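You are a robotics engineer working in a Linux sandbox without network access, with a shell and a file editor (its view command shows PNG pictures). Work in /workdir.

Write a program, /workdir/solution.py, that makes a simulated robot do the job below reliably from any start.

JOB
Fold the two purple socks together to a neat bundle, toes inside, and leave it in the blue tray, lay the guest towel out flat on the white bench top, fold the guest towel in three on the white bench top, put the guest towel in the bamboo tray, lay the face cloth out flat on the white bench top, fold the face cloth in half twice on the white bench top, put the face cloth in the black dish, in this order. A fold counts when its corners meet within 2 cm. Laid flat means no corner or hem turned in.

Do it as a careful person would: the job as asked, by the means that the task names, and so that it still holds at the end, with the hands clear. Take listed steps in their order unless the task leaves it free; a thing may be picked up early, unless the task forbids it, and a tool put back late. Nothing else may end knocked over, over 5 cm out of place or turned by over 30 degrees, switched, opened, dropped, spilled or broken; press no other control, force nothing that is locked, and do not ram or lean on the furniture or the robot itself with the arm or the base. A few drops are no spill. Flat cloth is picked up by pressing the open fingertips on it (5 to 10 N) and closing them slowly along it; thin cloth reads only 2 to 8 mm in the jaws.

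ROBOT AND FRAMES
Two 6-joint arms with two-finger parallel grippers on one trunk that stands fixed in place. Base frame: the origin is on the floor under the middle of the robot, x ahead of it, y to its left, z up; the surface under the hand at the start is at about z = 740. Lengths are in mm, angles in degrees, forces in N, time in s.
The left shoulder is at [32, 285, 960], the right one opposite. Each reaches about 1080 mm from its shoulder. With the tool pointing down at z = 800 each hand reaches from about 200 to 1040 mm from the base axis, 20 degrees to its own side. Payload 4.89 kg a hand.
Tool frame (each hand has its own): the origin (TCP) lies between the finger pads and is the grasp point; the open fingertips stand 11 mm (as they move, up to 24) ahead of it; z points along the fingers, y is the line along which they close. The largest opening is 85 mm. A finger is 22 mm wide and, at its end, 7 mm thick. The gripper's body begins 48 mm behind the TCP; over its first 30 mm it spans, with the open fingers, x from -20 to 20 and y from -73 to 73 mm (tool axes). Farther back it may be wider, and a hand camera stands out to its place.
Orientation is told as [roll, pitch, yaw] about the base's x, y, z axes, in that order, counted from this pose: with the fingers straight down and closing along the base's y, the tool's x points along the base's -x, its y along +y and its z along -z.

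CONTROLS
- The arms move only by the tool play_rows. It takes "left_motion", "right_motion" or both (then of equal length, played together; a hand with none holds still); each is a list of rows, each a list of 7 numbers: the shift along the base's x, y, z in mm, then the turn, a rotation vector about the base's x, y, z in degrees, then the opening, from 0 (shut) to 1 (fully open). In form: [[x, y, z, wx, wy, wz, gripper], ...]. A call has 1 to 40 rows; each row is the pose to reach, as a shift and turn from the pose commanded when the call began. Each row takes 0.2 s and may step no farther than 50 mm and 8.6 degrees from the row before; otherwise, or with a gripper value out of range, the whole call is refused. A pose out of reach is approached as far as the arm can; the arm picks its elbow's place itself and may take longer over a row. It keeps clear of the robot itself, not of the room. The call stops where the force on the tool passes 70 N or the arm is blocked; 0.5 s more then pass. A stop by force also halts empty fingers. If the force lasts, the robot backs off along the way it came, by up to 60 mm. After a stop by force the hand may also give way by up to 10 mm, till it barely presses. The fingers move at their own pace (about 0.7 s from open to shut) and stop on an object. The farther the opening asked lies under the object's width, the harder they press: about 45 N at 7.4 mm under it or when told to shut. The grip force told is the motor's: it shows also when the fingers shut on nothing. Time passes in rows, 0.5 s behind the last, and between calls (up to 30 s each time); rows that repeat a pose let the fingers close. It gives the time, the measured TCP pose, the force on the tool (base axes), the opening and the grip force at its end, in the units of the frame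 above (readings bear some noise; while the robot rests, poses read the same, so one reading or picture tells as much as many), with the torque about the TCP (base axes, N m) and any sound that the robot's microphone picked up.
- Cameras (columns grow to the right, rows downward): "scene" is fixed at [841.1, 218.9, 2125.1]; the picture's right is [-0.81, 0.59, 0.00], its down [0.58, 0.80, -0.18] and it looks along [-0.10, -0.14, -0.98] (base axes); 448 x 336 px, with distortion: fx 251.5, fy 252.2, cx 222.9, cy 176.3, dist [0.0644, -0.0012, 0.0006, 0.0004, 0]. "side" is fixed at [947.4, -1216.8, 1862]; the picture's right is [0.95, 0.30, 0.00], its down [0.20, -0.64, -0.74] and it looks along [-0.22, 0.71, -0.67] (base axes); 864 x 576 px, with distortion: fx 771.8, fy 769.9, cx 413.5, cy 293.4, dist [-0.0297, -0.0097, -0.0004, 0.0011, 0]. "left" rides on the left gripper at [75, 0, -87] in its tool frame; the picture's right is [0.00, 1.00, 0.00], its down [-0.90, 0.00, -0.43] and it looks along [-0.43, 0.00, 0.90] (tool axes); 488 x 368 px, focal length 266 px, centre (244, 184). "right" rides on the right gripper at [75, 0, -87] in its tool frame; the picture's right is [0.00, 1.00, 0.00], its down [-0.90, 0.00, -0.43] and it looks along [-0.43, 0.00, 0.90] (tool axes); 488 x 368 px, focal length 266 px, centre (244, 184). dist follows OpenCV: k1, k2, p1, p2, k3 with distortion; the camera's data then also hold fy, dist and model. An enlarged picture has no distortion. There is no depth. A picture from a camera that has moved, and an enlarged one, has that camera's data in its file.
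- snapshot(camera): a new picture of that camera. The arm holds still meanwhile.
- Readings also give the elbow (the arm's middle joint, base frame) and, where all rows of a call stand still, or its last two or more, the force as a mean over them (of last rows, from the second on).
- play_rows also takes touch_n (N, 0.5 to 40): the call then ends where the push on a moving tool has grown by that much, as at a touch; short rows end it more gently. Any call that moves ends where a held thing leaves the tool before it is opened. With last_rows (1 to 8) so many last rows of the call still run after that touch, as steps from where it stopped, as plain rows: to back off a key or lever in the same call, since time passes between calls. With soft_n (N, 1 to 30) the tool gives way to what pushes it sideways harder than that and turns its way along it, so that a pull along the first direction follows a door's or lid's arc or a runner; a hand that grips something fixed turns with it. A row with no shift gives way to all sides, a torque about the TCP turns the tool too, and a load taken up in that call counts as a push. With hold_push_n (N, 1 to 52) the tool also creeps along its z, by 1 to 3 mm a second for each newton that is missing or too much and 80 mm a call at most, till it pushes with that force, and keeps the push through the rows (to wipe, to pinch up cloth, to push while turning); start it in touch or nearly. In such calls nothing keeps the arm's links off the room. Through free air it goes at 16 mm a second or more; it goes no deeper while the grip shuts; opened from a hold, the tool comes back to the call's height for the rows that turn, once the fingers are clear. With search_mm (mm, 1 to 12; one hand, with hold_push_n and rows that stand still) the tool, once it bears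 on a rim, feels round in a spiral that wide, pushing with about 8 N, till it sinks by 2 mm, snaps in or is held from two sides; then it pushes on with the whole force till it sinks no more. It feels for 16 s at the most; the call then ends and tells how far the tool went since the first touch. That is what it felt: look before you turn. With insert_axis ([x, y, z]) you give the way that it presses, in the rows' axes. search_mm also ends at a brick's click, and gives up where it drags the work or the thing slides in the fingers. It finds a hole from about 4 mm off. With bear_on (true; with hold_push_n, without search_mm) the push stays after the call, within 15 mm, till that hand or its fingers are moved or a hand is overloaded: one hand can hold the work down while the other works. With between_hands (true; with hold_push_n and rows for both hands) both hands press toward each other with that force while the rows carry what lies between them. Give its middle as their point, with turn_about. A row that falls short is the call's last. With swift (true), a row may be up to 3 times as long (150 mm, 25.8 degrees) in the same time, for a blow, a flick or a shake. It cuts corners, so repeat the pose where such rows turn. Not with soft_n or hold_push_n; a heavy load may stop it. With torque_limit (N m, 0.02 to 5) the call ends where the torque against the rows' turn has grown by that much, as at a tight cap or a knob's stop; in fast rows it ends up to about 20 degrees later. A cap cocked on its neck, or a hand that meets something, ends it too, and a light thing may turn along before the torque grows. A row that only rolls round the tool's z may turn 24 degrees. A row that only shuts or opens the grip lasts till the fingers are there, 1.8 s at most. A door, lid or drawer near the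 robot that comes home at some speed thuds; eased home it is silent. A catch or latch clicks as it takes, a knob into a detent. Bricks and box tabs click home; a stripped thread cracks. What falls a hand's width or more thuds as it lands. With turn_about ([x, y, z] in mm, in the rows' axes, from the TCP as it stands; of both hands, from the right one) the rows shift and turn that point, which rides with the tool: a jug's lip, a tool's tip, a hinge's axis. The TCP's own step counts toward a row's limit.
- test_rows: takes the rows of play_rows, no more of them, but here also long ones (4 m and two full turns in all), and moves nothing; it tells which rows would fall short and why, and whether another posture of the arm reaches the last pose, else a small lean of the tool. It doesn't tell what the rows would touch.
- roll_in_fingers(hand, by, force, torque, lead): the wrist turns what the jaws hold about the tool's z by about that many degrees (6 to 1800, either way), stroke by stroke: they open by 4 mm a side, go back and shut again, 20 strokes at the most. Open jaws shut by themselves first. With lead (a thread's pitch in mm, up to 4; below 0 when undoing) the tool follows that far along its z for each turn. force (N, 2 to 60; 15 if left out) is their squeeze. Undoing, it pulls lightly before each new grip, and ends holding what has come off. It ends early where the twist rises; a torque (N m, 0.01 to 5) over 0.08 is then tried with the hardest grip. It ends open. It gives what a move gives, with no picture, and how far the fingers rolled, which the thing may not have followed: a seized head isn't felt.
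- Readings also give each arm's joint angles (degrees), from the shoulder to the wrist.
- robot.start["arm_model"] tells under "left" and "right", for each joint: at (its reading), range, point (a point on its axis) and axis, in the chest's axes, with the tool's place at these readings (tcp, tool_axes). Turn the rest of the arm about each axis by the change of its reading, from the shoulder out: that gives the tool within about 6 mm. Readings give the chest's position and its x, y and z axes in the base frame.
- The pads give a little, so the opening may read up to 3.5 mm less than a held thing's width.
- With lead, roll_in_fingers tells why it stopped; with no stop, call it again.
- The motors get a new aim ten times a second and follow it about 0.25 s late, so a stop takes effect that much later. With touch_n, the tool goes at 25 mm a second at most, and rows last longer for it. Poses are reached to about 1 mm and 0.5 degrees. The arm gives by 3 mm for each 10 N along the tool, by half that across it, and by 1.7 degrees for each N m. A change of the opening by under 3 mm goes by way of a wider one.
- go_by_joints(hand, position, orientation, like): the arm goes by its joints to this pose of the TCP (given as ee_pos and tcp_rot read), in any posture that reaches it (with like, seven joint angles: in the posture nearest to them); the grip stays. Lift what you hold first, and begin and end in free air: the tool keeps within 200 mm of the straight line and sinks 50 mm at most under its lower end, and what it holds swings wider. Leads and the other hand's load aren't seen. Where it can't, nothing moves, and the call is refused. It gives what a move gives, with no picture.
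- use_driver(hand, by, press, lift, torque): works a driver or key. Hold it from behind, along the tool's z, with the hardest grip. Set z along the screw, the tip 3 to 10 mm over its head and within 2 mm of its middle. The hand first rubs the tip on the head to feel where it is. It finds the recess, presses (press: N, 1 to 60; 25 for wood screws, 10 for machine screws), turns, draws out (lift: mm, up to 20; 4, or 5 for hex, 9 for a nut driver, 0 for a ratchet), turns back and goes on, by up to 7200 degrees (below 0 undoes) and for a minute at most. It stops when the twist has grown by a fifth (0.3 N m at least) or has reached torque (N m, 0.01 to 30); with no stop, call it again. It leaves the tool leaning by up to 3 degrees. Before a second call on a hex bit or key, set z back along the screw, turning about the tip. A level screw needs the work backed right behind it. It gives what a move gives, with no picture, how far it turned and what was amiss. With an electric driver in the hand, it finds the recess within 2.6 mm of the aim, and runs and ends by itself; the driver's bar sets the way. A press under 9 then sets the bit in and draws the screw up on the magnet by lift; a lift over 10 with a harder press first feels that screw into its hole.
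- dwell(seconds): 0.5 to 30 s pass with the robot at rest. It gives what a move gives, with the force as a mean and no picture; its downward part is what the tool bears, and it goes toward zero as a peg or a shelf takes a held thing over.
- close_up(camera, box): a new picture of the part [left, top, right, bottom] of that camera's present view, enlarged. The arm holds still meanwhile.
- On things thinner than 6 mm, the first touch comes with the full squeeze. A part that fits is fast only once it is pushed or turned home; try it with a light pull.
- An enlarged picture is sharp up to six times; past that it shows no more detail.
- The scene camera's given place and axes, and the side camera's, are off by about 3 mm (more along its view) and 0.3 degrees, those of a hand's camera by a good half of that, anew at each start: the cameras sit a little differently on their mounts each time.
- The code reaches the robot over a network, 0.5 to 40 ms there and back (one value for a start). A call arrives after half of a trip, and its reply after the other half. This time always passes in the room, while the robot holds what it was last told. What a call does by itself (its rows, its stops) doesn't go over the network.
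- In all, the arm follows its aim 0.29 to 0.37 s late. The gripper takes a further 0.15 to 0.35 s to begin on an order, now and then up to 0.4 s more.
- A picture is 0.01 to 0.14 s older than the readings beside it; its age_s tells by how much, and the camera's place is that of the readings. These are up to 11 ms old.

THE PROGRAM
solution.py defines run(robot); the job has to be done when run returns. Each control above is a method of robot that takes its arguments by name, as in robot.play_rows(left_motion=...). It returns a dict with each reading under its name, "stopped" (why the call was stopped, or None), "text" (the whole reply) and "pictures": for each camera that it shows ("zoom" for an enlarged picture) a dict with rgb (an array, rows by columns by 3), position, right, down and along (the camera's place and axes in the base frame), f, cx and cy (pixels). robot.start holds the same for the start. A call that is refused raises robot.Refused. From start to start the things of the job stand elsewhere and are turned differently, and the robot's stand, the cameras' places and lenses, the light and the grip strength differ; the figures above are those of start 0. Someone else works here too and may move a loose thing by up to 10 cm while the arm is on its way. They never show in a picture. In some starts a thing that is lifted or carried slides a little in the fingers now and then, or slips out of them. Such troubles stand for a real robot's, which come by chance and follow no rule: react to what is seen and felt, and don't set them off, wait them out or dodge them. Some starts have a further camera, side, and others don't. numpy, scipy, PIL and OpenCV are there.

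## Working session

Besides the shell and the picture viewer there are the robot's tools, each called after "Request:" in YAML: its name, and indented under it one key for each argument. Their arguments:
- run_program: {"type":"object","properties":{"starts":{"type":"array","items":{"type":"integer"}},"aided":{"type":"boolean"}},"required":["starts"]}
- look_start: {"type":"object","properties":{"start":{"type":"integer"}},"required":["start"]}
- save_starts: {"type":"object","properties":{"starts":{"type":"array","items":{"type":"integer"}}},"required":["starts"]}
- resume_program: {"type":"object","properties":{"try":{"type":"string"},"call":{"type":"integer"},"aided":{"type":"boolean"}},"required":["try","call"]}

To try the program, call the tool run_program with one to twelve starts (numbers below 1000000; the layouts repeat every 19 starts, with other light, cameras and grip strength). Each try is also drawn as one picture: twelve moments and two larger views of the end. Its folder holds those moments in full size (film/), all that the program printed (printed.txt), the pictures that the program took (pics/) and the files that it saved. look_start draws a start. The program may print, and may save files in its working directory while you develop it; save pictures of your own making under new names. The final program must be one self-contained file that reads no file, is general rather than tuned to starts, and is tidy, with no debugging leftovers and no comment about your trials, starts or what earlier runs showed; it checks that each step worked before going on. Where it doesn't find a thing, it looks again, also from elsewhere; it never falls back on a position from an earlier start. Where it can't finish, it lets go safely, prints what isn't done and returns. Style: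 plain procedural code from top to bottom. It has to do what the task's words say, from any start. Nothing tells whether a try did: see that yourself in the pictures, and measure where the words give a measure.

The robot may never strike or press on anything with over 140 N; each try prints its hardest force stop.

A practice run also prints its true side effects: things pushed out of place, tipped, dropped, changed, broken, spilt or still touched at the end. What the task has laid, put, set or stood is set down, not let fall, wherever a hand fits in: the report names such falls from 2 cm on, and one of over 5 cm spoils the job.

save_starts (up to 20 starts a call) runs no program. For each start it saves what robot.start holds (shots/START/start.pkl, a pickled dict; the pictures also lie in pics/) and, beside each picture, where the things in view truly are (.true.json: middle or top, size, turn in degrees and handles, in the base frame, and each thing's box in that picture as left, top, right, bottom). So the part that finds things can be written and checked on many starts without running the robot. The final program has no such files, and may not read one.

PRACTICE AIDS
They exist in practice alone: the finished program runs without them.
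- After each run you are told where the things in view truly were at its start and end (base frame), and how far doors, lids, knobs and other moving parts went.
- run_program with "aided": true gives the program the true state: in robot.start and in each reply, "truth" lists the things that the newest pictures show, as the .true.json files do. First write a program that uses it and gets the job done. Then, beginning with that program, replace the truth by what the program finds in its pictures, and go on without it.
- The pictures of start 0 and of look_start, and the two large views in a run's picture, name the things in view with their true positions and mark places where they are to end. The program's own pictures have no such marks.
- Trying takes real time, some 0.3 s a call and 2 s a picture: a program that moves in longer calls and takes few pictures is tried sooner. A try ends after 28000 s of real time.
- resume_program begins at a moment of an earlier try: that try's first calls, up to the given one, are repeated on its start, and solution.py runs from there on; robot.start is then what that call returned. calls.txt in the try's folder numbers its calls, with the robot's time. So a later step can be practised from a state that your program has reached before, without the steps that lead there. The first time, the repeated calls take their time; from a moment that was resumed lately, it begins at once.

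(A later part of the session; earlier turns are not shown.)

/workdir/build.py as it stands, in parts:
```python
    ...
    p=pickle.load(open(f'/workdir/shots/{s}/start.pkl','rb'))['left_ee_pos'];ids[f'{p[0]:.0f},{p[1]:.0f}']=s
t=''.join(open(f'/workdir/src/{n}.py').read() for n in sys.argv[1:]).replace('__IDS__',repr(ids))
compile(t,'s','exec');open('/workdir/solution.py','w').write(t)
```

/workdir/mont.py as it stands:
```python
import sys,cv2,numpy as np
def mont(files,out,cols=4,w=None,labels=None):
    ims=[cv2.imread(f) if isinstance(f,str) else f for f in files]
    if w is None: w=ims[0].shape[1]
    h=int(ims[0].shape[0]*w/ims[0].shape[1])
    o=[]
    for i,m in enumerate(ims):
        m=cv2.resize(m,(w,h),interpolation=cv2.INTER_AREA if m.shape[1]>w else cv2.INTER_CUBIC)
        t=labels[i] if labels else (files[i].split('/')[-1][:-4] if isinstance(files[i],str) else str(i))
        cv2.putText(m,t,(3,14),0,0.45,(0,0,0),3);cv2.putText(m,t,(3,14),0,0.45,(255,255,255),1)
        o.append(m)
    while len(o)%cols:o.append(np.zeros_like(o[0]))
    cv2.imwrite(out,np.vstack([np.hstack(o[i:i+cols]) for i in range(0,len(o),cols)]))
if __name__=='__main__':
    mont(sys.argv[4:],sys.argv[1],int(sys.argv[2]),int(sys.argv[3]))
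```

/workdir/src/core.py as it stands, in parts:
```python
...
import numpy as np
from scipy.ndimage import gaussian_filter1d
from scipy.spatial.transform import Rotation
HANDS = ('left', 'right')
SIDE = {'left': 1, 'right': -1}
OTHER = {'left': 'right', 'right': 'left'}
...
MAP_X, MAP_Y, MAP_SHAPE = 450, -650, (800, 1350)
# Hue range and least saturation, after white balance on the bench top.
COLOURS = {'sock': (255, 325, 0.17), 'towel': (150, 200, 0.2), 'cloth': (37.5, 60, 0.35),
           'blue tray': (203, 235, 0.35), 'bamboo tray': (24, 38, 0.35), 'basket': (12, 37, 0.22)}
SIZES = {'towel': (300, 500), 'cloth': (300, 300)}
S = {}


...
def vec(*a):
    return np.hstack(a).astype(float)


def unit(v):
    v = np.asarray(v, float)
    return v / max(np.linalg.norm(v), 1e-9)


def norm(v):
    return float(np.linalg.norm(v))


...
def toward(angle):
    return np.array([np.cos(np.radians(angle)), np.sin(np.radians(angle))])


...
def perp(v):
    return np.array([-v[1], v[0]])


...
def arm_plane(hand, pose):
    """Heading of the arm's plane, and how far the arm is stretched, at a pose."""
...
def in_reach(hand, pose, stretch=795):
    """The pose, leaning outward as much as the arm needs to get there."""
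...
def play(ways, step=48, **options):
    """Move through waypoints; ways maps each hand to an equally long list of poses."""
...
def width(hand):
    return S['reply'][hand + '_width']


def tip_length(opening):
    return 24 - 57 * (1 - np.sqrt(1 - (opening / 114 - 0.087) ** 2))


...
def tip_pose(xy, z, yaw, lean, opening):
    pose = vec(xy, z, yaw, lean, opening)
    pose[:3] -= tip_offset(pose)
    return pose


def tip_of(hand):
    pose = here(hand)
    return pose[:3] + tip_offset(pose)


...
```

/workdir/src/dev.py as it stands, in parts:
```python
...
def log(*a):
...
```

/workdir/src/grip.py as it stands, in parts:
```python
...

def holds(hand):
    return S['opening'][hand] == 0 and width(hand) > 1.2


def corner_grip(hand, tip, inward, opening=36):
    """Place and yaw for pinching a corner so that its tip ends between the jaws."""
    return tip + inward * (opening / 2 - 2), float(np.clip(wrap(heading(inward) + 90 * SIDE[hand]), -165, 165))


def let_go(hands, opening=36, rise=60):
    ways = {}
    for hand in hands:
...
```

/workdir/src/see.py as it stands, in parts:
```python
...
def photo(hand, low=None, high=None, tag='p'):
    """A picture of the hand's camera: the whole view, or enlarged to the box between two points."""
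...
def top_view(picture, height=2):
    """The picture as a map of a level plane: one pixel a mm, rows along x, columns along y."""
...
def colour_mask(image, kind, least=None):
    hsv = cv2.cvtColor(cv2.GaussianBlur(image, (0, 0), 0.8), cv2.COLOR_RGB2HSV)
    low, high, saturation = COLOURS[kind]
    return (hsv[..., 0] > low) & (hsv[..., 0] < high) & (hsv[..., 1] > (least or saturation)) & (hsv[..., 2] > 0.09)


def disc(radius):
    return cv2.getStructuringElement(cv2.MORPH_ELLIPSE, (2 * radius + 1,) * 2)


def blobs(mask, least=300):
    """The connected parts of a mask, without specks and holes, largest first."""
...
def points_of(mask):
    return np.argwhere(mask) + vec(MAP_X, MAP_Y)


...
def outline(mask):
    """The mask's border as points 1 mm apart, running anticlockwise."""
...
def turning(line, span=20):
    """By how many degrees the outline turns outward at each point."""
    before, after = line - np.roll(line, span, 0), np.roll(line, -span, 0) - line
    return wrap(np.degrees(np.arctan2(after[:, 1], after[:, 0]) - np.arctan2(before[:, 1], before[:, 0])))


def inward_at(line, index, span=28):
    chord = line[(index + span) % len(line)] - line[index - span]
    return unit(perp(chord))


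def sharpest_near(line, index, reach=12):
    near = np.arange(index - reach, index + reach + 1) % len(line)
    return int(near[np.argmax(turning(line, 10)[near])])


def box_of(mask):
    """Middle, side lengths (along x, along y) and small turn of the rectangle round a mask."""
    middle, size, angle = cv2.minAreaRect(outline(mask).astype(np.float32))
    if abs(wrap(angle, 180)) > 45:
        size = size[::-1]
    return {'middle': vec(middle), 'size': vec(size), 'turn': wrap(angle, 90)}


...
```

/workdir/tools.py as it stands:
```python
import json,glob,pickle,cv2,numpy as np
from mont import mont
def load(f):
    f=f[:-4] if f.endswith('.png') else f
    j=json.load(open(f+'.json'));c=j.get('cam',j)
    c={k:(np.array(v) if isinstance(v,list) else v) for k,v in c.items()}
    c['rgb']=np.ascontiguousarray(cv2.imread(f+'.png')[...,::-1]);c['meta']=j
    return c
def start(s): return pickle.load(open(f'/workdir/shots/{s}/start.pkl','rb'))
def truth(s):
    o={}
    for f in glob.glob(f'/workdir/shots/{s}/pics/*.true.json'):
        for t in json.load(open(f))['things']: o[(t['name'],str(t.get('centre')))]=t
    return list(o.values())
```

View /workdir/v/a.png

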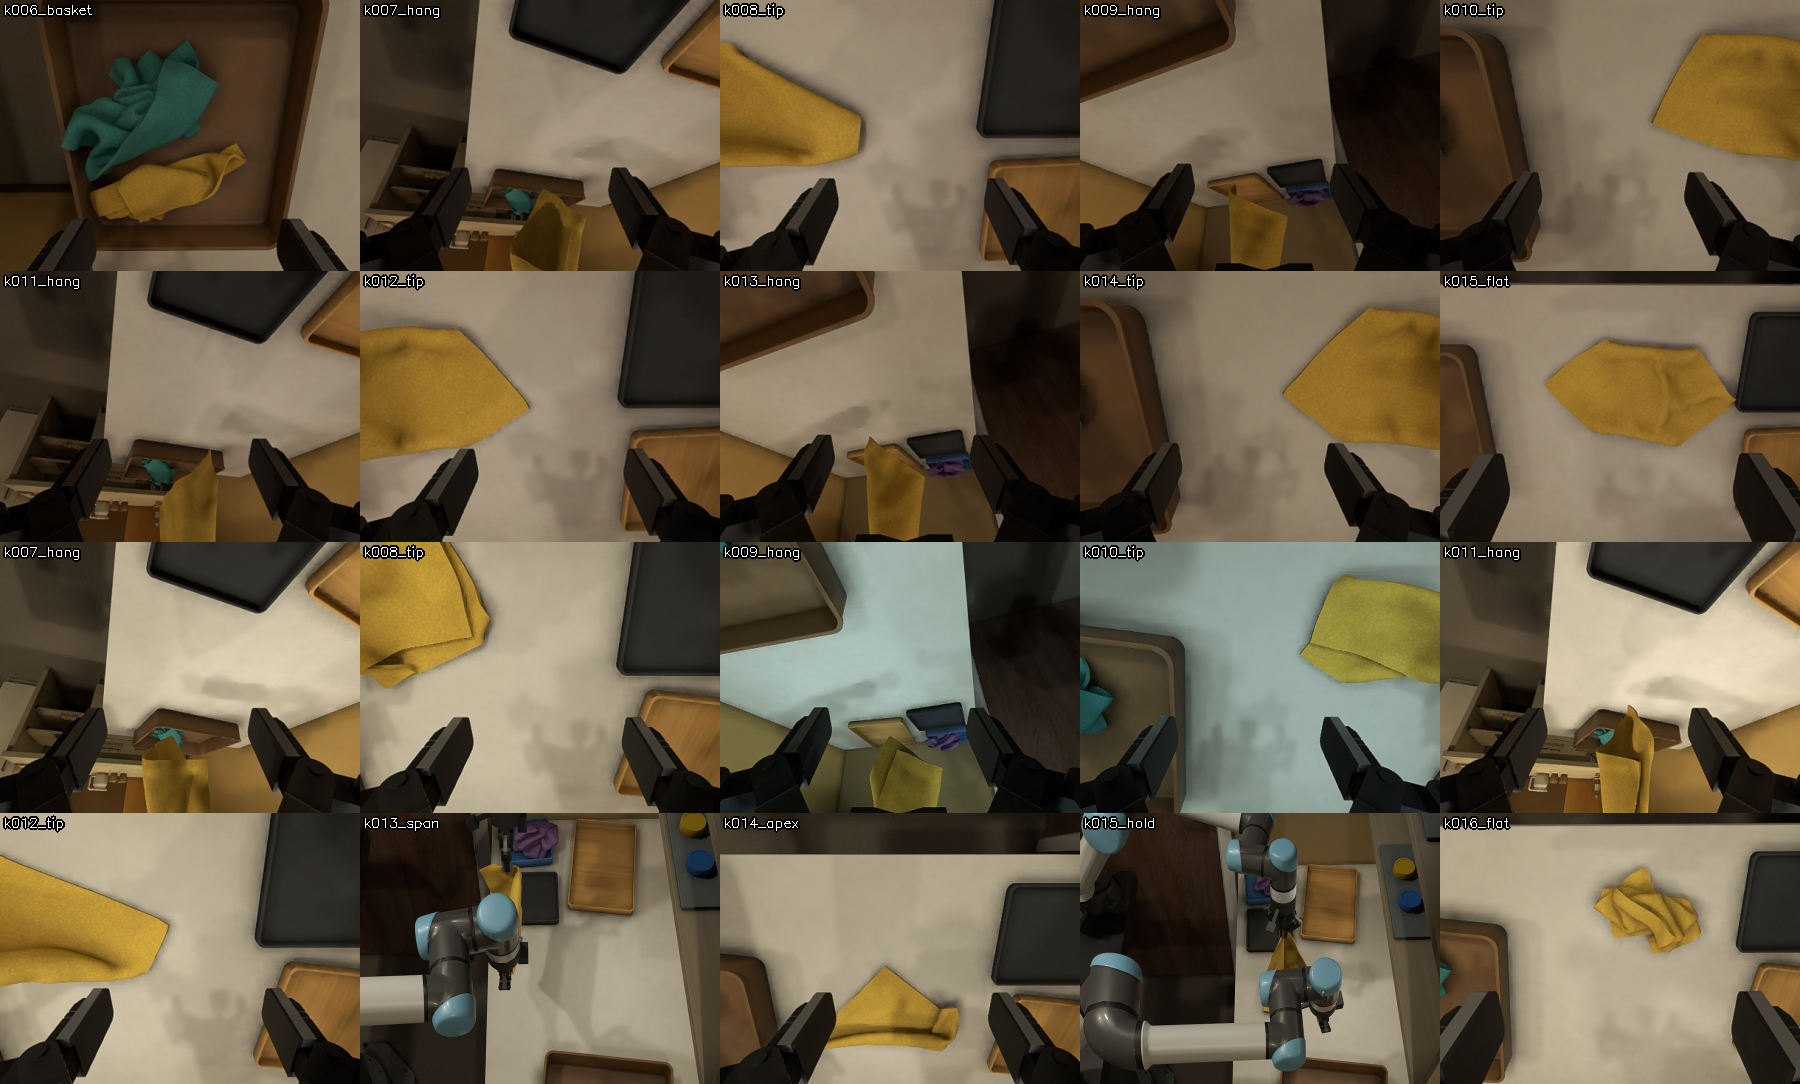

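```bash
cd /workdir; cut -c1-260 runs/005_start13/calls.txt | sed -n 24,48p; cat runs/005_start13/printed.txt | head; ls runs/005_start13/pics | head; cat runs/005_start0/calls.txt | cut -c1-200 | sed -n 24,32p; for s in 6 16 11; do grep -A3 "basket grip" runs/005_start$s/log.txt; done; grep -h -A1 touch runs/005_start*/log.txt | grep -v '^--' | paste - - | awk '{print $1,$3,$6,$7,"|",$8,$(NF-2),$NF}' | column -t | head -70
```

```text
24 53.3 s play_rows
25 54.3 s dwell
26 54.3 s snapshot
27 59.2 s play_rows
28 59.2 s close_up
29 61.0 s play_rows
30 62.1 s play_rows
31 69.7 s play_rows
32 72.0 s play_rows
33 76.0 s play_rows
34 77.0 s dwell
35 77.0 s snapshot
36 81.9 s play_rows
37 81.9 s close_up
38 84.2 s play_rows
39 85.1 s play_rows
40 89.0 s play_rows
41 91.2 s play_rows
42 92.3 s play_rows
43 93.3 s dwell
44 93.3 s snapshot
45 97.6 s play_rows
46 97.6 s close_up
47 99.5 s play_rows
48 100.7 s play_rows
000_left.json
000_left.png
000_right.json
000_right.png
000_scene.json
000_scene.png
000_side.json
000_side.png
002_left.json
002_left.png
24 73.7 s play_rows
25 74.7 s dwell
26 74.8 s snapshot
27 79.8 s play_rows
28 79.9 s close_up
42s/216: basket grip [736.9, -360.9] 13.2
46s/236: touch right [737.2, -360.2, 759.7] 1.9
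59s/336: pinch right [736.1, -360.3, 780.8, 13.1, 0.0, 0.4, 0.0] 0.7 w 0.2
64s/356: length 472.0 583.1
40s/290: basket grip [816.7, -365.7] 12.6
45s/311: touch right [817.5, -364.9, 760.1] 1.8
58s/405: pinch right [817.5, -364.1, 782.5, 12.7, 0.1, -0.1, 0.0] 0.3 w 0.0
63s/430: length 464.0 583.1
38s/221: basket grip [842.0, -310.8] 73.6
44s/236: touch right [842.2, -311.3, 756.2] 1.4
48s/258: pinch right [842.6, -311.6, 778.5, 73.8, 0.2, -0.4, 0.0] 4.0 w 3.7
53s/296: length 312.0 424.3bash: column: command not found
```

```bash
cd /workdir; cat > lab.py <<'E'
import numpy as np,cv2,glob,os
from tools import *
def src(*names):
    g={}
    exec(''.join(open(f'/workdir/src/{n}.py').read() for n in names).replace('__IDS__','{}'),g)
    g['S'].update(top=740.0,white={},shoulder={h:np.array([60,420*s,960.]) for h,s in(('left',1),('right',-1))})
    g['log']=lambda *a:None
    return g
def pic(f):
    p=load(f);w=p.get('white')
    if w is None or not np.any(w):
        px=p['rgb'].reshape(-1,3).astype(np.float32);gr=px.min(1);w=np.median(px[gr>np.percentile(gr,88)],0)
    p['image']=p['rgb'].astype(np.float32)/np.asarray(w,np.float32)
    return p
def show(v,x=(560,1120),y=(-260,280),gain=210,flip=True):
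    o=np.clip(v[x[0]-450:x[1]-450,y[0]+650:y[1]+650]*gain,0,255).astype(np.uint8)[...,::-1]
    return np.ascontiguousarray(o)
E
python - <<'E'
from lab import *
g=src('core','see')
ims=[];lab=[]
for s in (0,3,6,7,8,11,13,16):
    p=pic(f'runs/005_start{s}/k005_socks.png');v=g['top_view'](p,3)
    ims.append(show(v,(560,1060),(-250,250)));lab.append(str(s))
    print(s,[int(b.sum()) for b in g['blobs'](g['colour_mask'](v,'sock'),1000)])
mont(ims,'v/a.png',4,labels=lab)
p=pic('runs/005_start3/k015_flat.png');v=g['top_view'](p,3)
m=g['blobs'](g['colour_mask'](v,'cloth'),1000)[0]
l=g['outline'](m);a=cv2.approxPolyDP(l.astype(np.float32),5,True)[:,0];print(a.round(),m.sum(),np.linalg.norm(a-np.roll(a,1,0),axis=1).round())
E
```

```text
0 [34806, 34325]
3 [67850]
6 [34508, 34264]
7 [68424]
8 [33976, 33545]
11 [34321, 32569]
13 [34402, 33208]
16 [34390, 32390]
[[ 752. -130.]
 [ 852.  -47.]
 [ 886.  111.]
 [ 881.  131.]
 [ 783.  228.]
 [ 684.  141.]
 [ 679.   32.]
 [ 669.  -13.]
 [ 691.  -57.]] 51969 [ 95. 130. 161.  21. 139. 132. 108.  47.  49.]
```

View /workdir/v/a.png

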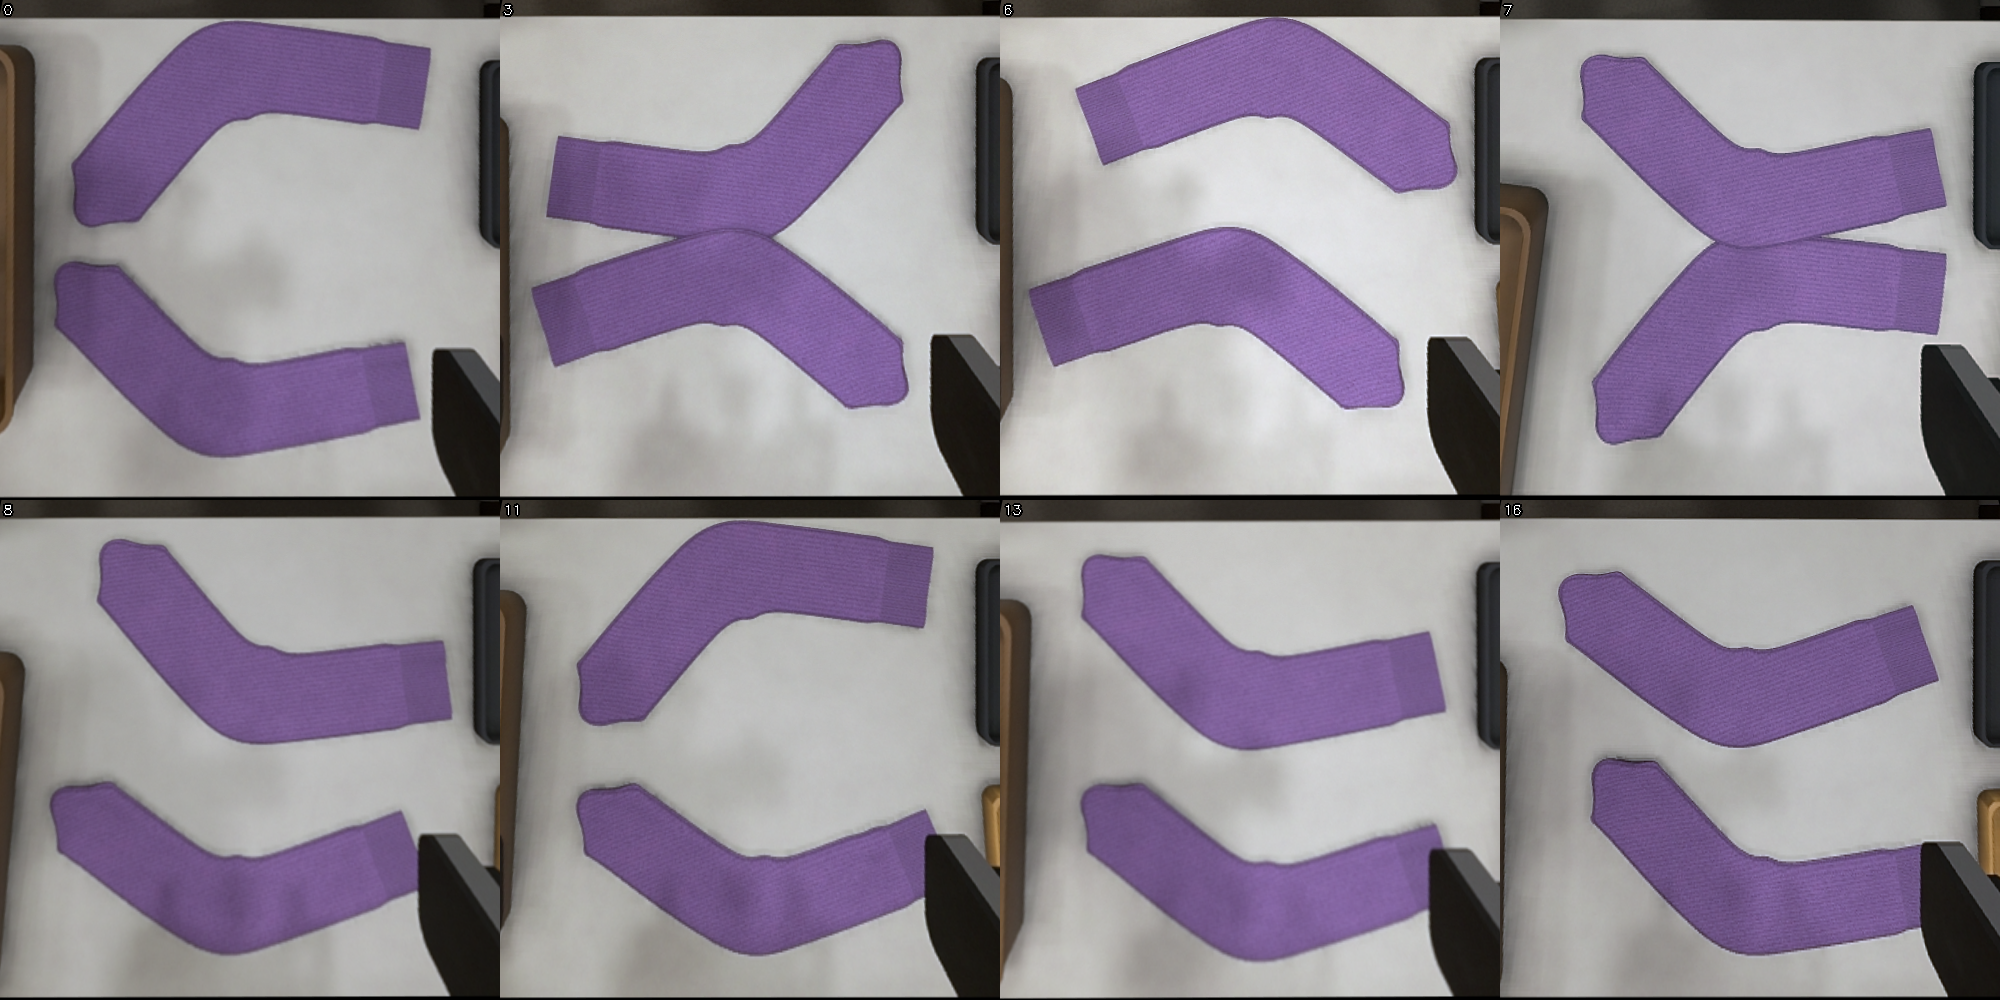

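```bash
cd /workdir; python - <<'E'
from lab import *
g=src('core','see')
res=[]
for s,k in ((0,0),(0,1),(6,0),(6,1),(8,0),(13,0),(16,0)):
    p=pic(f'runs/005_start{s}/k005_socks.png');v=g['top_view'](p,2)
    m=g['blobs'](g['colour_mask'](v,'sock'),1000)[k]
    l=g['outline'](m)
    h=cv2.convexHull(l.astype(np.float32))[:,0];d=np.roll(h,-1,0)-h;n=np.linalg.norm(d,axis=1)
    best=None
    for i in np.argsort(-n)[:1]: a,b=h[i],h[(i+1)%len(h)]
    u=(b-a)/np.linalg.norm(b-a);w=np.array([-u[1],u[0]])
    q=np.c_[(l-a)@u,(l-a)@w]
    if q[:,1].mean()<0:q[:,1]*=-1
    # cuff end has the sharper corner
    if np.sum((q[:,1]<8)&(q[:,0]<100))<np.sum((q[:,1]<8)&(q[:,0]>200)): q[:,0]*=-1
    q[:,0]-=(q[:,0].max()+q[:,0].min())/2
    res.append(q);print(s,k,np.ptp(q,axis=0).round(1),n.max().round())
im=np.full((500,1000,3),255,np.uint8)
for q in res:
    cv2.polylines(im,[np.int32(q*2+[500,60])],True,(200,100,100),1)
a=cv2.approxPolyDP(res[0].astype(np.float32),1.8,True)[:,0];print(a.round().astype(int).tolist())
for p in a: cv2.circle(im,tuple(np.int32(p*2+[500,60]).tolist()),3,(0,0,255),-1)
cv2.imwrite('v/a.png',im)
E
```

```text
0 0 [388.  162.1] 295.0
0 1 [388.  158.4] 297.0
6 0 [386.6 162. ] 295.0
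6 1 [384.7 162.3] 294.0
8 0 [384.6 159. ] 296.0
13 0 [386.4 160.7] 294.0
16 0 [386.1 160.1] 295.0
[[194, 69], [191, 73], [158, 89], [143, 100], [36, 151], [7, 161], [-11, 162], [-35, 156], [-69, 140], [-178, 76], [-182, 70], [-194, 23], [-191, 15], [-184, 10], [-136, 0], [-56, 48], [-30, 62], [-14, 65], [15, 63], [30, 59], [158, 0], [167, 13]]
```

View /workdir/v/a.png

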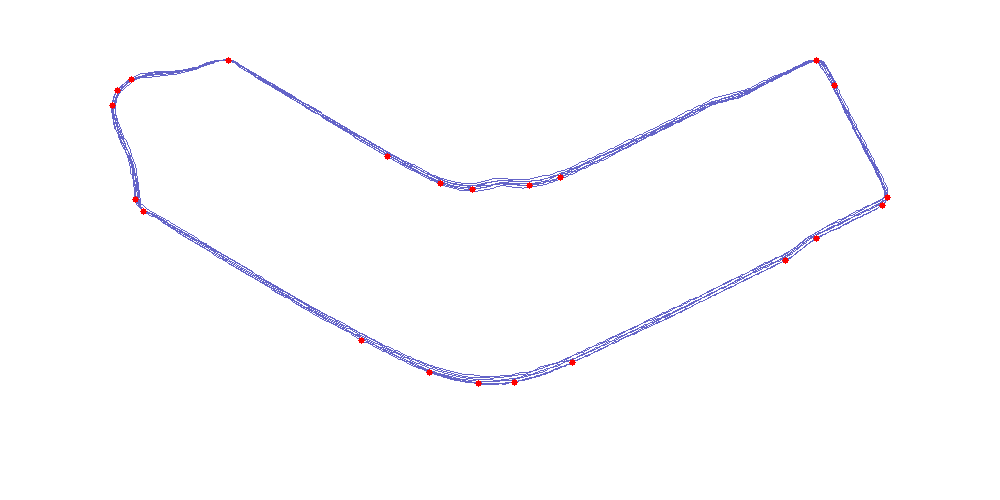

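```bash
cd /workdir; cat kin.py | head -70; python - <<'E'
import json
j=json.load(open('/workdir/runs/005_start0/k006_basket.json'));print([ (t['name'],{k:v for k,v in t.items() if k!='name'}) for t in j['truth']][:4])
E
```

```text
"""offline arm model for planning"""
import pickle,numpy as np
from scipy.spatial.transform import Rotation as Rot
AM=pickle.load(open('/workdir/shots/0/start.pkl','rb'))['arm_model']
R0=np.diag([-1.,1,-1]); IDX=[0,1,3,4,5,6]
def orient(r=0,p=0,y=0): return Rot.from_euler('xyz',[r,p,y],degrees=True).as_matrix()@R0
def fk(h,q):
    m=AM[h];R=np.eye(3);t=np.array([0,0,960.]);P=[];A=[]
    for i,a in zip(IDX,q):
        p=np.array(m['point'][i]);ax=np.array(m['axis'][i]);ax=ax/np.linalg.norm(ax)
        P.append(R@p+t);A.append(R@ax)
        Ri=Rot.from_rotvec(ax*np.radians(a-m['at'][i])).as_matrix()
        t=t+R@(p-Ri@p);R=R@Ri
    return R@np.array(m['tcp'])+t,R@np.array(m['tool_axes']).T,np.array(P),np.array(A)
def home(h): return np.array([AM[h]['at'][i] for i in IDX])
def ik(h,p,R,q=None,n=12):
    q=home(h) if q is None else np.array(q,float)
    lo,hi=np.array([AM[h]['range'][i] for i in IDX]).T
    p0,Ra,_,_=fk(h,q);w=Rot.from_matrix(R@Ra.T).as_rotvec()
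    for s in list(np.linspace(0,1,n+1)[1:])+[1]*6:
        pt=p0+(np.array(p)-p0)*s;Rt=Rot.from_rotvec(w*s).as_matrix()@Ra
        for _ in range(3):
            pc,Rc,P,A=fk(h,q)
            J=np.vstack([np.cross(A,pc-P).T,A.T*300])
            e=np.r_[pt-pc,Rot.from_matrix(Rt@Rc.T).as_rotvec()*300]
            dq=np.degrees(np.linalg.solve(J.T@J+np.eye(6)*50,J.T@e))
            q=np.clip(q+np.clip(dq,-15,15),lo,hi)
    return q,np.linalg.norm(e)
def body(h,q):
    p,R,P,A=fk(h,q);inw=(P[4]-P[3]);inw/=np.linalg.norm(inw);d5=(P[5]-100*R[:,2]-P[4]);d5/=np.linalg.norm(d5)
    w3=P[4]+100*d5
    B={'elbow':(P[2]-inw*15,60),'elbow2':(P[2]+inw*150,62),'w1':(P[3]-inw*15,45),'w2':(P[4]-d5*12,45),'w3':(w3-R[:,2]*12,45),'fl':(P[5],42),'grip':(p-R[:,2]*100,45),'cam':(p+R@[75,0,-95],25)}
    for k in (.25,.5,.75):B['fa%d'%(k*100)]=(P[2]*(1-k)+P[3]*k,42)
    return B
def boxd(c,lo,hi): return np.linalg.norm(np.maximum(0,np.maximum(np.array(lo)-c,c-np.array(hi))))
OBS={'wall':([-2000,640,0],[2000,900,3000]),'handle':([305,585,995],[465,660,1040]),'cab':([960,-570,1360],[1400,660,2500]),'bench':([583,-562,0],[1293,650,740]),'basket':([600,-560,700],[1050,-200,805]),'trays':([618,225,700],[1060,610,772])}
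def clear(h,q):
    return sorted((round(boxd(c,*o)-r),n,on) for n,(c,r) in body(h,q).items() for on,o in OBS.items())[:2]
def rep(h,p,R,via=None):
    q=None
    if via is not None: q,_=ik(h,p,via)
    q,e=ik(h,p,R,q);print(h,p,'err',round(e,1),q.round(),clear(h,q));return q
[('sock tray', {'top': [716.0, 524.0, 745.0], 'size': [160.0, 160.0], 'yaw': -87.0}), ('purple sock', {'centre': [735.0, 531.0, 757.0], 'corners': [[700.0, 455.0, 767.0], [793.0, 553.0, 748.0], [778.0, 605.0, 760.0], [677.0, 561.0, 746.0]], 'top_z': 782.0}), ('purple sock', {'centre': [696.0, 516.0, 775.0], 'corners': [[646.0, 458.0, 753.0], [764.0, 469.0, 785.0], [762.0, 551.0, 782.0], [634.0, 542.0, 779.0]], 'top_z': 812.0}), ('guest towel', {'centre': [737.0, -423.0, 777.0], 'corners': [[727.0, -502.0, 784.0], [824.0, -490.0, 747.0], [761.0, -343.0, 751.0], [649.0, -359.0, 748.0]], 'top_z': 826.0})]
```

```bash
cd /workdir; cp -r src src_v1; python - <<'E'
t=open('src/core.py').read()
t=t.replace("""SIZES = {'towel': (300, 500), 'cloth': (300, 300)}
S = {}
""","""SIZES = {'towel': (300, 500), 'cloth': (280, 280)}
# Outer size (along x, along y) and height of the rim.
BOXES = {'basket': (335, 300, 65), 'blue tray': (170, 170, 32), 'bamboo tray': (210, 340, 26), 'black dish': (180, 180, 22)}
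# A flat sock: the toe at the lower x, the heel at the higher y.
SOCK = np.array([(-191, -65), (-184, -71), (-136, -80), (-30, -19), (22, -19), (159, -80), (193, -10), (30, 72),
                 (-5, 80), (-40, 73), (-180, -7), (-194, -56)], float)
S = {}


class Retry(Exception):
    \"\"\"A step did not work: let go, look again and repeat it.\"\"\"


def check(good, trouble):
    if not good:
        raise Retry(trouble)
""")
t=t.replace("""def tip_length(opening):""","""def holds(hand):
    return S['opening'][hand] == 0 and width(hand) > 1.2


def carry(ways, step=44):
    \"\"\"Move, and make sure that the shut hands still hold their cloth.\"\"\"
    done = play({hand: [in_reach(hand, pose, 803) for pose in way] for hand, way in ways.items()}, step)
    check(done and all(holds(hand) for hand in HANDS if S['opening'][hand] == 0), 'the cloth slipped or the arm was stopped')


def tip_length(opening):""")
t=t.replace("""def tip_of(hand):""","""def tip_at(hand, xy, height, yaw, lean=(0, 0), opening=0, stretch=800):
    \"\"\"The pose with the fingertips this high over the bench, leaning outward if the arm needs it.\"\"\"
    lean, outward = vec(lean), unit(vec(xy) - S['shoulder'][hand][:2])
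    pose = tip_pose(xy, S['top'] + height, yaw, lean, opening)
    while arm_plane(hand, pose)[1] > stretch and norm(lean) < 65:
        lean = lean + outward
        pose = tip_pose(xy, S['top'] + height, yaw, lean, opening)
    return pose


def tip_of(hand):""")
open('src/core.py','w').write(t)

t=open('src/see.py').read()
t=t.replace("""    low, high, saturation = COLOURS[kind]
    return (hsv[..., 0] > low) & (hsv[..., 0] < high) & (hsv[..., 1] > (least or saturation)) & (hsv[..., 2] > 0.09)""",
"""    hue, saturation, value = np.moveaxis(hsv, -1, 0)
    if kind == 'black dish':
        return (value > 0.01) & (value < 0.36) & (saturation < 0.3)
    low, high, pale, dark = COLOURS[kind]
    return (hue > low) & (hue < high) & (saturation > (least or pale)) & (value > dark)""")
t=t[:t.index('def box_of')]+'''def corners_of(mask):
    """The outline's corners, each with its flaw: next to 0 for a sharp right angle between straight hems."""
    line = outline(mask)
    turn = turning(line)
    found = []
    for peak in np.nonzero((turn > 35) & (turn == maximum_filter1d(turn, 41, mode='wrap')))[0]:
        index = sharpest_near(line, peak, 6)
        sides, crooked = [], 0
        for way in (1, -1):
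            points = line[(index + way * np.arange(7, 50)) % len(line)]
            middle = points.mean(0)
            along = np.linalg.svd(points - middle)[2][0]
            along *= np.sign(along @ (points[-1] - points[0]))
            crooked = max(crooked, np.std((points - middle) @ perp(along)))
            sides.append((middle, along))
        (a, u), (b, v) = sides
        meet = a + u * ((b - a) @ perp(v)) / (u @ perp(v) or 1e-9)
        blunt = np.linalg.norm(line - meet, axis=1).min()
        angle = np.degrees(np.arccos(np.clip(u @ v, -1, 1)))
        flaw = abs(angle - 90) / 12 + max(0, crooked - 0.4) + min(max(0, blunt - 2.5) / 2, 5)
        found.append({'at': meet if blunt < 5 else line[index], 'inward': inward_at(line, index), 'flaw': flaw, 'index': index})
    return found


def placed(shape, fit):
    """Points given in a thing's own axes, as they lie on the bench."""
    along = toward(fit['turn'])
    return fit['middle'] + np.asarray(shape, float) @ np.array([along, fit['mirror'] * perp(along)])


def filled(polygon):
    corners = np.int32((np.asarray(polygon) - [MAP_X, MAP_Y])[:, ::-1] * 16)
    return cv2.fillPoly(np.zeros(MAP_SHAPE, np.uint8), [corners], 1, shift=4).astype(bool)


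def rectangle(size):
    return np.array([(-1, -1), (1, -1), (1, 1), (-1, 1)]) * np.array(size[:2]) / 2


def fit_shape(mask, shape, turns, mirrors=(1,)):
    """Where a shape covers a mask best, and the share of it that is covered."""
    radius = 4 * int(np.linalg.norm(shape, axis=1).max() / 4 + 5)
    field = np.pad(mask.astype(np.float32), radius + 8)

    def best(part, scale, turns, mirror):
        results = []
        for turn in turns:
            corners = (placed(shape, {'middle': radius, 'turn': turn, 'mirror': mirror}) / scale)[:, ::-1]
            stamp = cv2.fillPoly(np.zeros((2 * radius // scale + 1,) * 2, np.uint8), [np.int32(corners * 16)], 1, shift=4)
            stamp = np.float32(2.0 * stamp - cv2.dilate(stamp, disc(12 // scale)))
            _, score, _, where = cv2.minMaxLoc(cv2.matchTemplate(part, stamp, cv2.TM_CCORR))
            results.append((score, where[1] * scale, where[0] * scale, turn, mirror))
        return max(results)

    coarse = cv2.blur(field, (4, 4))[::4, ::4]
    rough = sorted((best(coarse, 4, part, mirror) for mirror in mirrors for part in np.array_split(turns, len(mirrors))), reverse=True)
    fine = []
    for _, row, column, turn, mirror in rough[:len(mirrors)]:
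        row, column = max(row - 8, 0), max(column - 8, 0)
        part = field[row:row + 2 * radius + 17, column:column + 2 * radius + 17]
        score, down, right, turn, mirror = best(part, 1, turn + np.arange(-3, 3.1, 0.75), mirror)
        fine.append((score, row + down - 8, column + right - 8, turn, mirror))
    _, row, column, turn, mirror = max(fine)
    fit = {'middle': vec(row + MAP_X, column + MAP_Y), 'turn': float(turn), 'mirror': mirror}
    fit['share'] = float(np.mean(mask[filled(placed(shape, fit))] > 0))
    return fit


def look_pose(hand, xy, height=420):
    """A pose from which the hand's camera sees the bench round a point, most of it along x."""
    side = SIDE[hand]
    xy = vec(min(xy[0], 810), xy[1] + side * (0.27 * (height + 87) - 75))
    return in_reach(hand, vec(xy, S['top'] + height, -90 * side, 0, 0, 85))


def rest_pose(hand):
    return vec(660, 320 * SIDE[hand], S['top'] + 240, 0, 0, 10 * SIDE[hand] if hand == 'left' else 0, 85)


def see(hand, xy, radius, height=2, tag='see'):
    picture = photo(hand, vec(xy - radius, S['top']), vec(xy + radius, S['top'] + 20), tag)
    return top_view(picture, height)


def free_bench(margin=0):
    """The part of the bench top between the basket and the trays."""
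    low, high = S['gap']
    return filled([(S['front'] - margin, low - margin), (1200, low - margin), (1200, high + margin), (S['front'] - margin, high + margin)])


def mask_of(view, kind):
    parts = [part for part in blobs(colour_mask(view, kind), 1500) if np.sum(part & free_bench()) > 1000]
    return np.any(parts, 0) if parts else None


def look(kind, hand='left', height=420, at=None, tag='look'):
    """Look down on the free bench; the mask of the thing there, or None."""
    at = vec(810, S['middle'][1]) if at is None else at
    play({hand: [look_pose(hand, at, height)], OTHER[hand]: [rest_pose(OTHER[hand])]})
    mask = mask_of(top_view(photo(hand, tag='wide')), kind)
    if mask is None:
        return None
    points = points_of(mask)
    S['view'] = see(hand, (points.min(0) + points.max(0)) / 2, np.ptp(points, axis=0) / 2 + 25, tag=tag)
    return mask_of(S['view'], kind)


def survey(hands=HANDS):
    """Find the basket, the trays and the free part of the bench between them."""
    for x, y in ((745, 330), (790, 260), (700, 390)):
        play({h: [in_reach(h, vec(x, y * SIDE[h], S['top'] + 420, 0, 0, 15 * (h == 'left'), 85))] for h in hands})
        missing = []
        for hand in hands:
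            picture = photo(hand, tag='survey')
            for name, size in BOXES.items():
                if (name == 'basket') != (hand == 'right'):
                    continue
                view = top_view(picture, size[2])
                mask = colour_mask(view, name)
                for inside in {'basket': SIZES, 'blue tray': ['sock'], 'bamboo tray': ['towel'], 'black dish': []}[name]:
                    mask |= colour_mask(view, inside)
                mask &= filled([(590, -620), (1200, -620), (1200, 640), (590, 640)])
                fit = fit_shape(np.any(blobs(mask) + [mask], 0), rectangle(size), np.arange(-24, 25, 4))
                log(name, fit)  #D
                if fit['share'] > 0.7:
                    S[name] = fit
                else:
                    missing.append(name)
            if 'front' not in S:
                bright = np.median(top_view(picture, 0)[50:250, 500:800].min(2), axis=1)
                S['front'] = MAP_X + 50 + float(np.argmax(gaussian_filter1d(bright, 2, order=1)))
        if not missing:
            break
    check(not missing, 'cannot find the ' + ' or the '.join(missing))
    spans = {name: placed(rectangle(size), S[name])[:, 1] for name, size in BOXES.items()}
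    S['gap'] = spans.pop('basket').max(), min(span.min() for span in spans.values())
    S['middle'] = vec(S['front'] + 177, np.mean(S['gap']))
    log('front', S['front'], 'gap', S['gap'])  #D


'''
open('src/see.py','w').write(t)
t=open('src/core.py').read()
t=t.replace("from scipy.ndimage import gaussian_filter1d","from scipy.ndimage import gaussian_filter1d, maximum_filter1d")
a=t.index("# Hue range");b=t.index("SIZES =")
t=t[:a]+"""# Hue range, least saturation and least brightness, after white balance on the bench top.
COLOURS = {'sock': (255, 325, 0.17, 0.09), 'towel': (150, 200, 0.2, 0.09), 'cloth': (37.5, 60, 0.35, 0.09),
           'blue tray': (203, 235, 0.35, 0.09), 'bamboo tray': (24, 38, 0.42, 0.45), 'basket': (12, 37, 0.22, 0.26)}
"""+t[b:]
open('src/core.py','w').write(t)
E
python - <<'E'
import sys;sys.path.insert(0,'/workdir');import os;os.chdir('/workdir')
from lab import *
import time
g=src('core','see');S=g['S']
for s in (0,3,6,7,8,11,13,16):
    T={t['name']:t for t in truth(s)}
    pics={'left':pic(f'runs/005_start{s}/k003_trays.png'),'right':pic(f'runs/005_start{s}/k002_survey.png')}
    g['photo']=lambda h,tag='':pics[h];g['play']=lambda *a:None
    S.pop('front',None);t0=time.time()
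    try:g['survey']()
    except Exception as e:print(e)
    o=[]
    for n,tn in (('basket','brown laundry basket'),('blue tray','sock tray'),('bamboo tray',[k for k in T if 'towel' in k and k!='guest towel'][0]),('black dish',[k for k in T if 'face' in k and k!='face cloth' or 'dish' in k][0])):
        c=np.array((T[tn].get('top') or T[tn]['centre'])[:2]);o.append(f"{n} {(S[n]['middle']-c)} {g['wrap'](S[n]['turn']-T[tn]['yaw'],90):.1f} {S[n]['share']:.2f}")
    print(s,' | '.join(o),S['front'],np.round(S['gap']),round(time.time()-t0,1))
    v=g['top_view'](pic(f'runs/005_start{s}/k005_socks.png'));m=g['mask_of'](v,'sock');t0=time.time()
    f=g['fit_shape'](m,g['SOCK'],np.arange(0,360,4),(1,-1));fld=m*np.where(g['filled'](g['placed'](g['SOCK'],f)),0.3,1)
    f2=g['fit_shape'](fld,g['SOCK'],np.arange(0,360,4),(1,-1));print('    ',f,f2,round(time.time()-t0,1))
E
```

```text
Traceback (most recent call last):
  File "<stdin>", line 13, in <module>
IndexError: list index out of range
```

```bash
cd /workdir; python - <<'E'
from lab import *
print({t['name']:(t.get('size'),t.get('yaw')) for t in truth(0)})
E
```

```text
{'sock tray': ([160.0, 160.0], -87.0), 'purple sock': (None, None), 'guest towel': (None, None), 'white bench top': ([1190.0, 710.0], -90.0), 'bath tray': ([330.0, 200.0], -89.0), 'face cloth': (None, None), 'cloth dish': ([170.0, 170.0], -90.0), 'brown laundry basket': ([300.0, 335.0, 65.0], -90.0), 'black dish': ([180.0, 180.0, 22.0], -90.0)}
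```

```bash
cd /workdir; cat > t_survey.py <<'E'
from lab import *
import time
g=src('core','see');S=g['S']
for s in (0,3,6,7,8,11,13,16):
    T={t['name']:t for t in truth(s)}
    pics={'left':pic(f'runs/005_start{s}/k003_trays.png'),'right':pic(f'runs/005_start{s}/k002_survey.png')}
    g['photo']=lambda h,tag='':pics[h];g['play']=lambda *a:None
    S.pop('front',None);t0=time.time()
    try:g['survey']()
    except Exception as e:print(e)
    o=[]
    for n,tn in (('basket','brown laundry basket'),('blue tray','sock tray'),('bamboo tray','bath tray'),('black dish','cloth dish')):
        c=np.array((T[tn].get('top') or T[tn]['centre'])[:2]);o.append(f"{n} {(S[n]['middle']-c)} {g['wrap'](S[n]['turn']-T[tn]['yaw'],90):.1f} {S[n]['share']:.2f}")
    print(s,' | '.join(o),S['front'],np.round(S['gap']),round(time.time()-t0,1))
    v=g['top_view'](pic(f'runs/005_start{s}/k005_socks.png'));m=g['mask_of'](v,'sock');t0=time.time()
    f=g['fit_shape'](m,g['SOCK'],np.arange(0,360,4),(1,-1));fld=m*np.where(g['filled'](g['placed'](g['SOCK'],f)),0.3,1)
    f2=g['fit_shape'](fld,g['SOCK'],np.arange(0,360,4),(1,-1));print('    ',*[(q['middle'],q['turn'],q['mirror'],round(q['share'],3)) for q in(f,f2)],round(time.time()-t0,1))
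E
python t_survey.py
```

```text
0 basket [-2.  4.] -0.8 0.90 | blue tray [-3. -3.] -0.5 0.96 | bamboo tray [-8. 28.] -1.0 0.90 | black dish [-2.  3.] 1.5 0.94 500.0 [-211.  224.] 1.2
     (array([659.,  -7.]), 107.25, 1, 0.996) (array([940., -22.]), 75.25, -1, 0.997) 1.9
3 basket [-6.  3.] 0.0 0.85 | blue tray [ 1. -2.] -0.2 0.98 | bamboo tray [-3.  0.] -1.2 0.88 | black dish [0. 1.] 0.0 0.97 500.0 [-238.  224.] 0.8
     (array([725., -17.]), 288.0, 1, 0.997) (array([866., -27.]), 262.25, -1, 0.995) 2.0
6 basket [-4.  2.] 0.0 0.86 | blue tray [-3. -2.] 0.5 0.97 | bamboo tray [-5. -2.] -0.8 0.78 | black dish [-3.  3.] 0.0 0.96 500.0 [-235.  226.] 0.8
     (array([657.,  18.]), 264.75, -1, 0.996) (array([867., -30.]), 262.25, -1, 0.992) 1.4Traceback (most recent call last):
  File "/workdir/t_survey.py", line 13, in <module>
    c=np.array((T[tn].get('top') or T[tn]['centre'])[:2]);o.append(f"{n} {(S[n]['middle']-c)} {g['wrap'](S[n]['turn']-T[tn]['yaw'],90):.1f} {S[n]['share']:.2f}")
                ~^^^^
KeyError: 'brown laundry basket'
```

```bash
cd /workdir; python - <<'E'
from lab import *
g=src('core','see');S=g['S'];ims=[]
for s in (0,6,7,16):
    p=pic(f'runs/005_start{s}/k003_trays.png');v=g['top_view'](p,26)
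    a=show(v,(480,1130),(100,700));m=g['colour_mask'](v,'bamboo tray')[30:680,750:1350];ims+=[a,np.dstack([m*255]*3).astype(np.uint8)]
    hsv=cv2.cvtColor(v,cv2.COLOR_RGB2HSV)
    T={t['name']:t for t in truth(s)};c=T['bath tray']['top']
    r=int(c[0]-450-60)
    print(s,[(y,*np.round(hsv[r,y+650],2).tolist()) for y in range(int(c[1])+130,680,14)])
    bright=np.median(g['top_view'](p,0)[50:250,500:800].min(2),axis=1);print(np.round(bright[::10],2))
mont(ims,'v/a.png',4,400)
E
```

```text
0 [(572, 33.599998474121094, 0.5699999928474426, 0.7900000214576721), (586, 33.4900016784668, 0.5699999928474426, 0.7200000286102295), (600, 33.54999923706055, 0.6200000047683716, 0.7200000286102295), (614, 35.90999984741211, 0.3100000023841858, 0.47999998927116394), (628, 37.5099983215332, 0.47999998927116394, 0.47999998927116394), (642, 36.529998779296875, 0.44999998807907104, 0.5699999928474426), (656, 36.810001373291016, 0.44999998807907104, 0.550000011920929), (670, 36.599998474121094, 0.4399999976158142, 0.5400000214576721)]
[0. 0. 0. 0. 0. 0. 0. 0. 0. 0. 0. 0. 0. 0. 0. 0. 0. 0. 0. 0.]
6 [(550, 33.47999954223633, 0.5899999737739563, 0.5600000023841858), (564, 32.70000076293945, 0.5899999737739563, 0.5299999713897705), (578, 33.279998779296875, 0.6600000262260437, 0.5600000023841858), (592, 29.31999969482422, 0.11999999731779099, 0.5699999928474426), (606, 33.689998626708984, 0.10000000149011612, 0.5799999833106995), (620, 38.18000030517578, 0.4699999988079071, 0.3799999952316284), (634, 36.630001068115234, 0.46000000834465027, 0.44999998807907104), (648, 35.97999954223633, 0.46000000834465027, 0.4300000071525574), (662, 37.0099983215332, 0.44999998807907104, 0.41999998688697815), (676, 39.65999984741211, 0.46000000834465027, 0.4000000059604645)]
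[0. 0. 0. 0. 0. 0. 0. 0. 0. 0. 0. 0. 0. 0. 0. 0. 0. 0. 0. 0.]
7 [(561, 33.90999984741211, 0.5799999833106995, 0.6600000262260437), (575, 33.7599983215332, 0.5799999833106995, 0.6200000047683716), (589, 34.040000915527344, 0.5400000214576721, 0.5899999737739563), (603, 33.34000015258789, 0.5699999928474426, 0.6499999761581421), (617, 37.72999954223633, 0.41999998688697815, 0.3799999952316284), (631, 38.65999984741211, 0.44999998807907104, 0.41999998688697815), (645, 36.810001373291016, 0.4300000071525574, 0.49000000953674316), (659, 37.2599983215332, 0.46000000834465027, 0.44999998807907104), (673, 38.38999938964844, 0.4399999976158142, 0.4399999976158142)]
[0. 0. 0. 0. 0. 0. 0. 0. 0. 0. 0. 0. 0. 0. 0. 0. 0. 0. 0. 0.]
16 [(530, 34.13999938964844, 0.5600000023841858, 0.7200000286102295), (544, 34.33000183105469, 0.5600000023841858, 0.6499999761581421), (558, 34.36000061035156, 0.6299999952316284, 0.5799999833106995), (572, 24.93000030517578, 0.09000000357627869, 0.6899999976158142), (586, 25.479999542236328, 0.07999999821186066, 0.7699999809265137), (600, 26.15999984741211, 0.07000000029802322, 0.7699999809265137), (614, 27.56999969482422, 0.09000000357627869, 0.6700000166893005), (628, 38.95000076293945, 0.4099999964237213, 0.46000000834465027), (642, 38.130001068115234, 0.4000000059604645, 0.5299999713897705), (656, 36.470001220703125, 0.41999998688697815, 0.5099999904632568), (670, 38.279998779296875, 0.41999998688697815, 0.47999998927116394)]
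[0. 0. 0. 0. 0. 0. 0. 0. 0. 0. 0. 0. 0. 0. 0. 0. 0. 0. 0. 0.]
```

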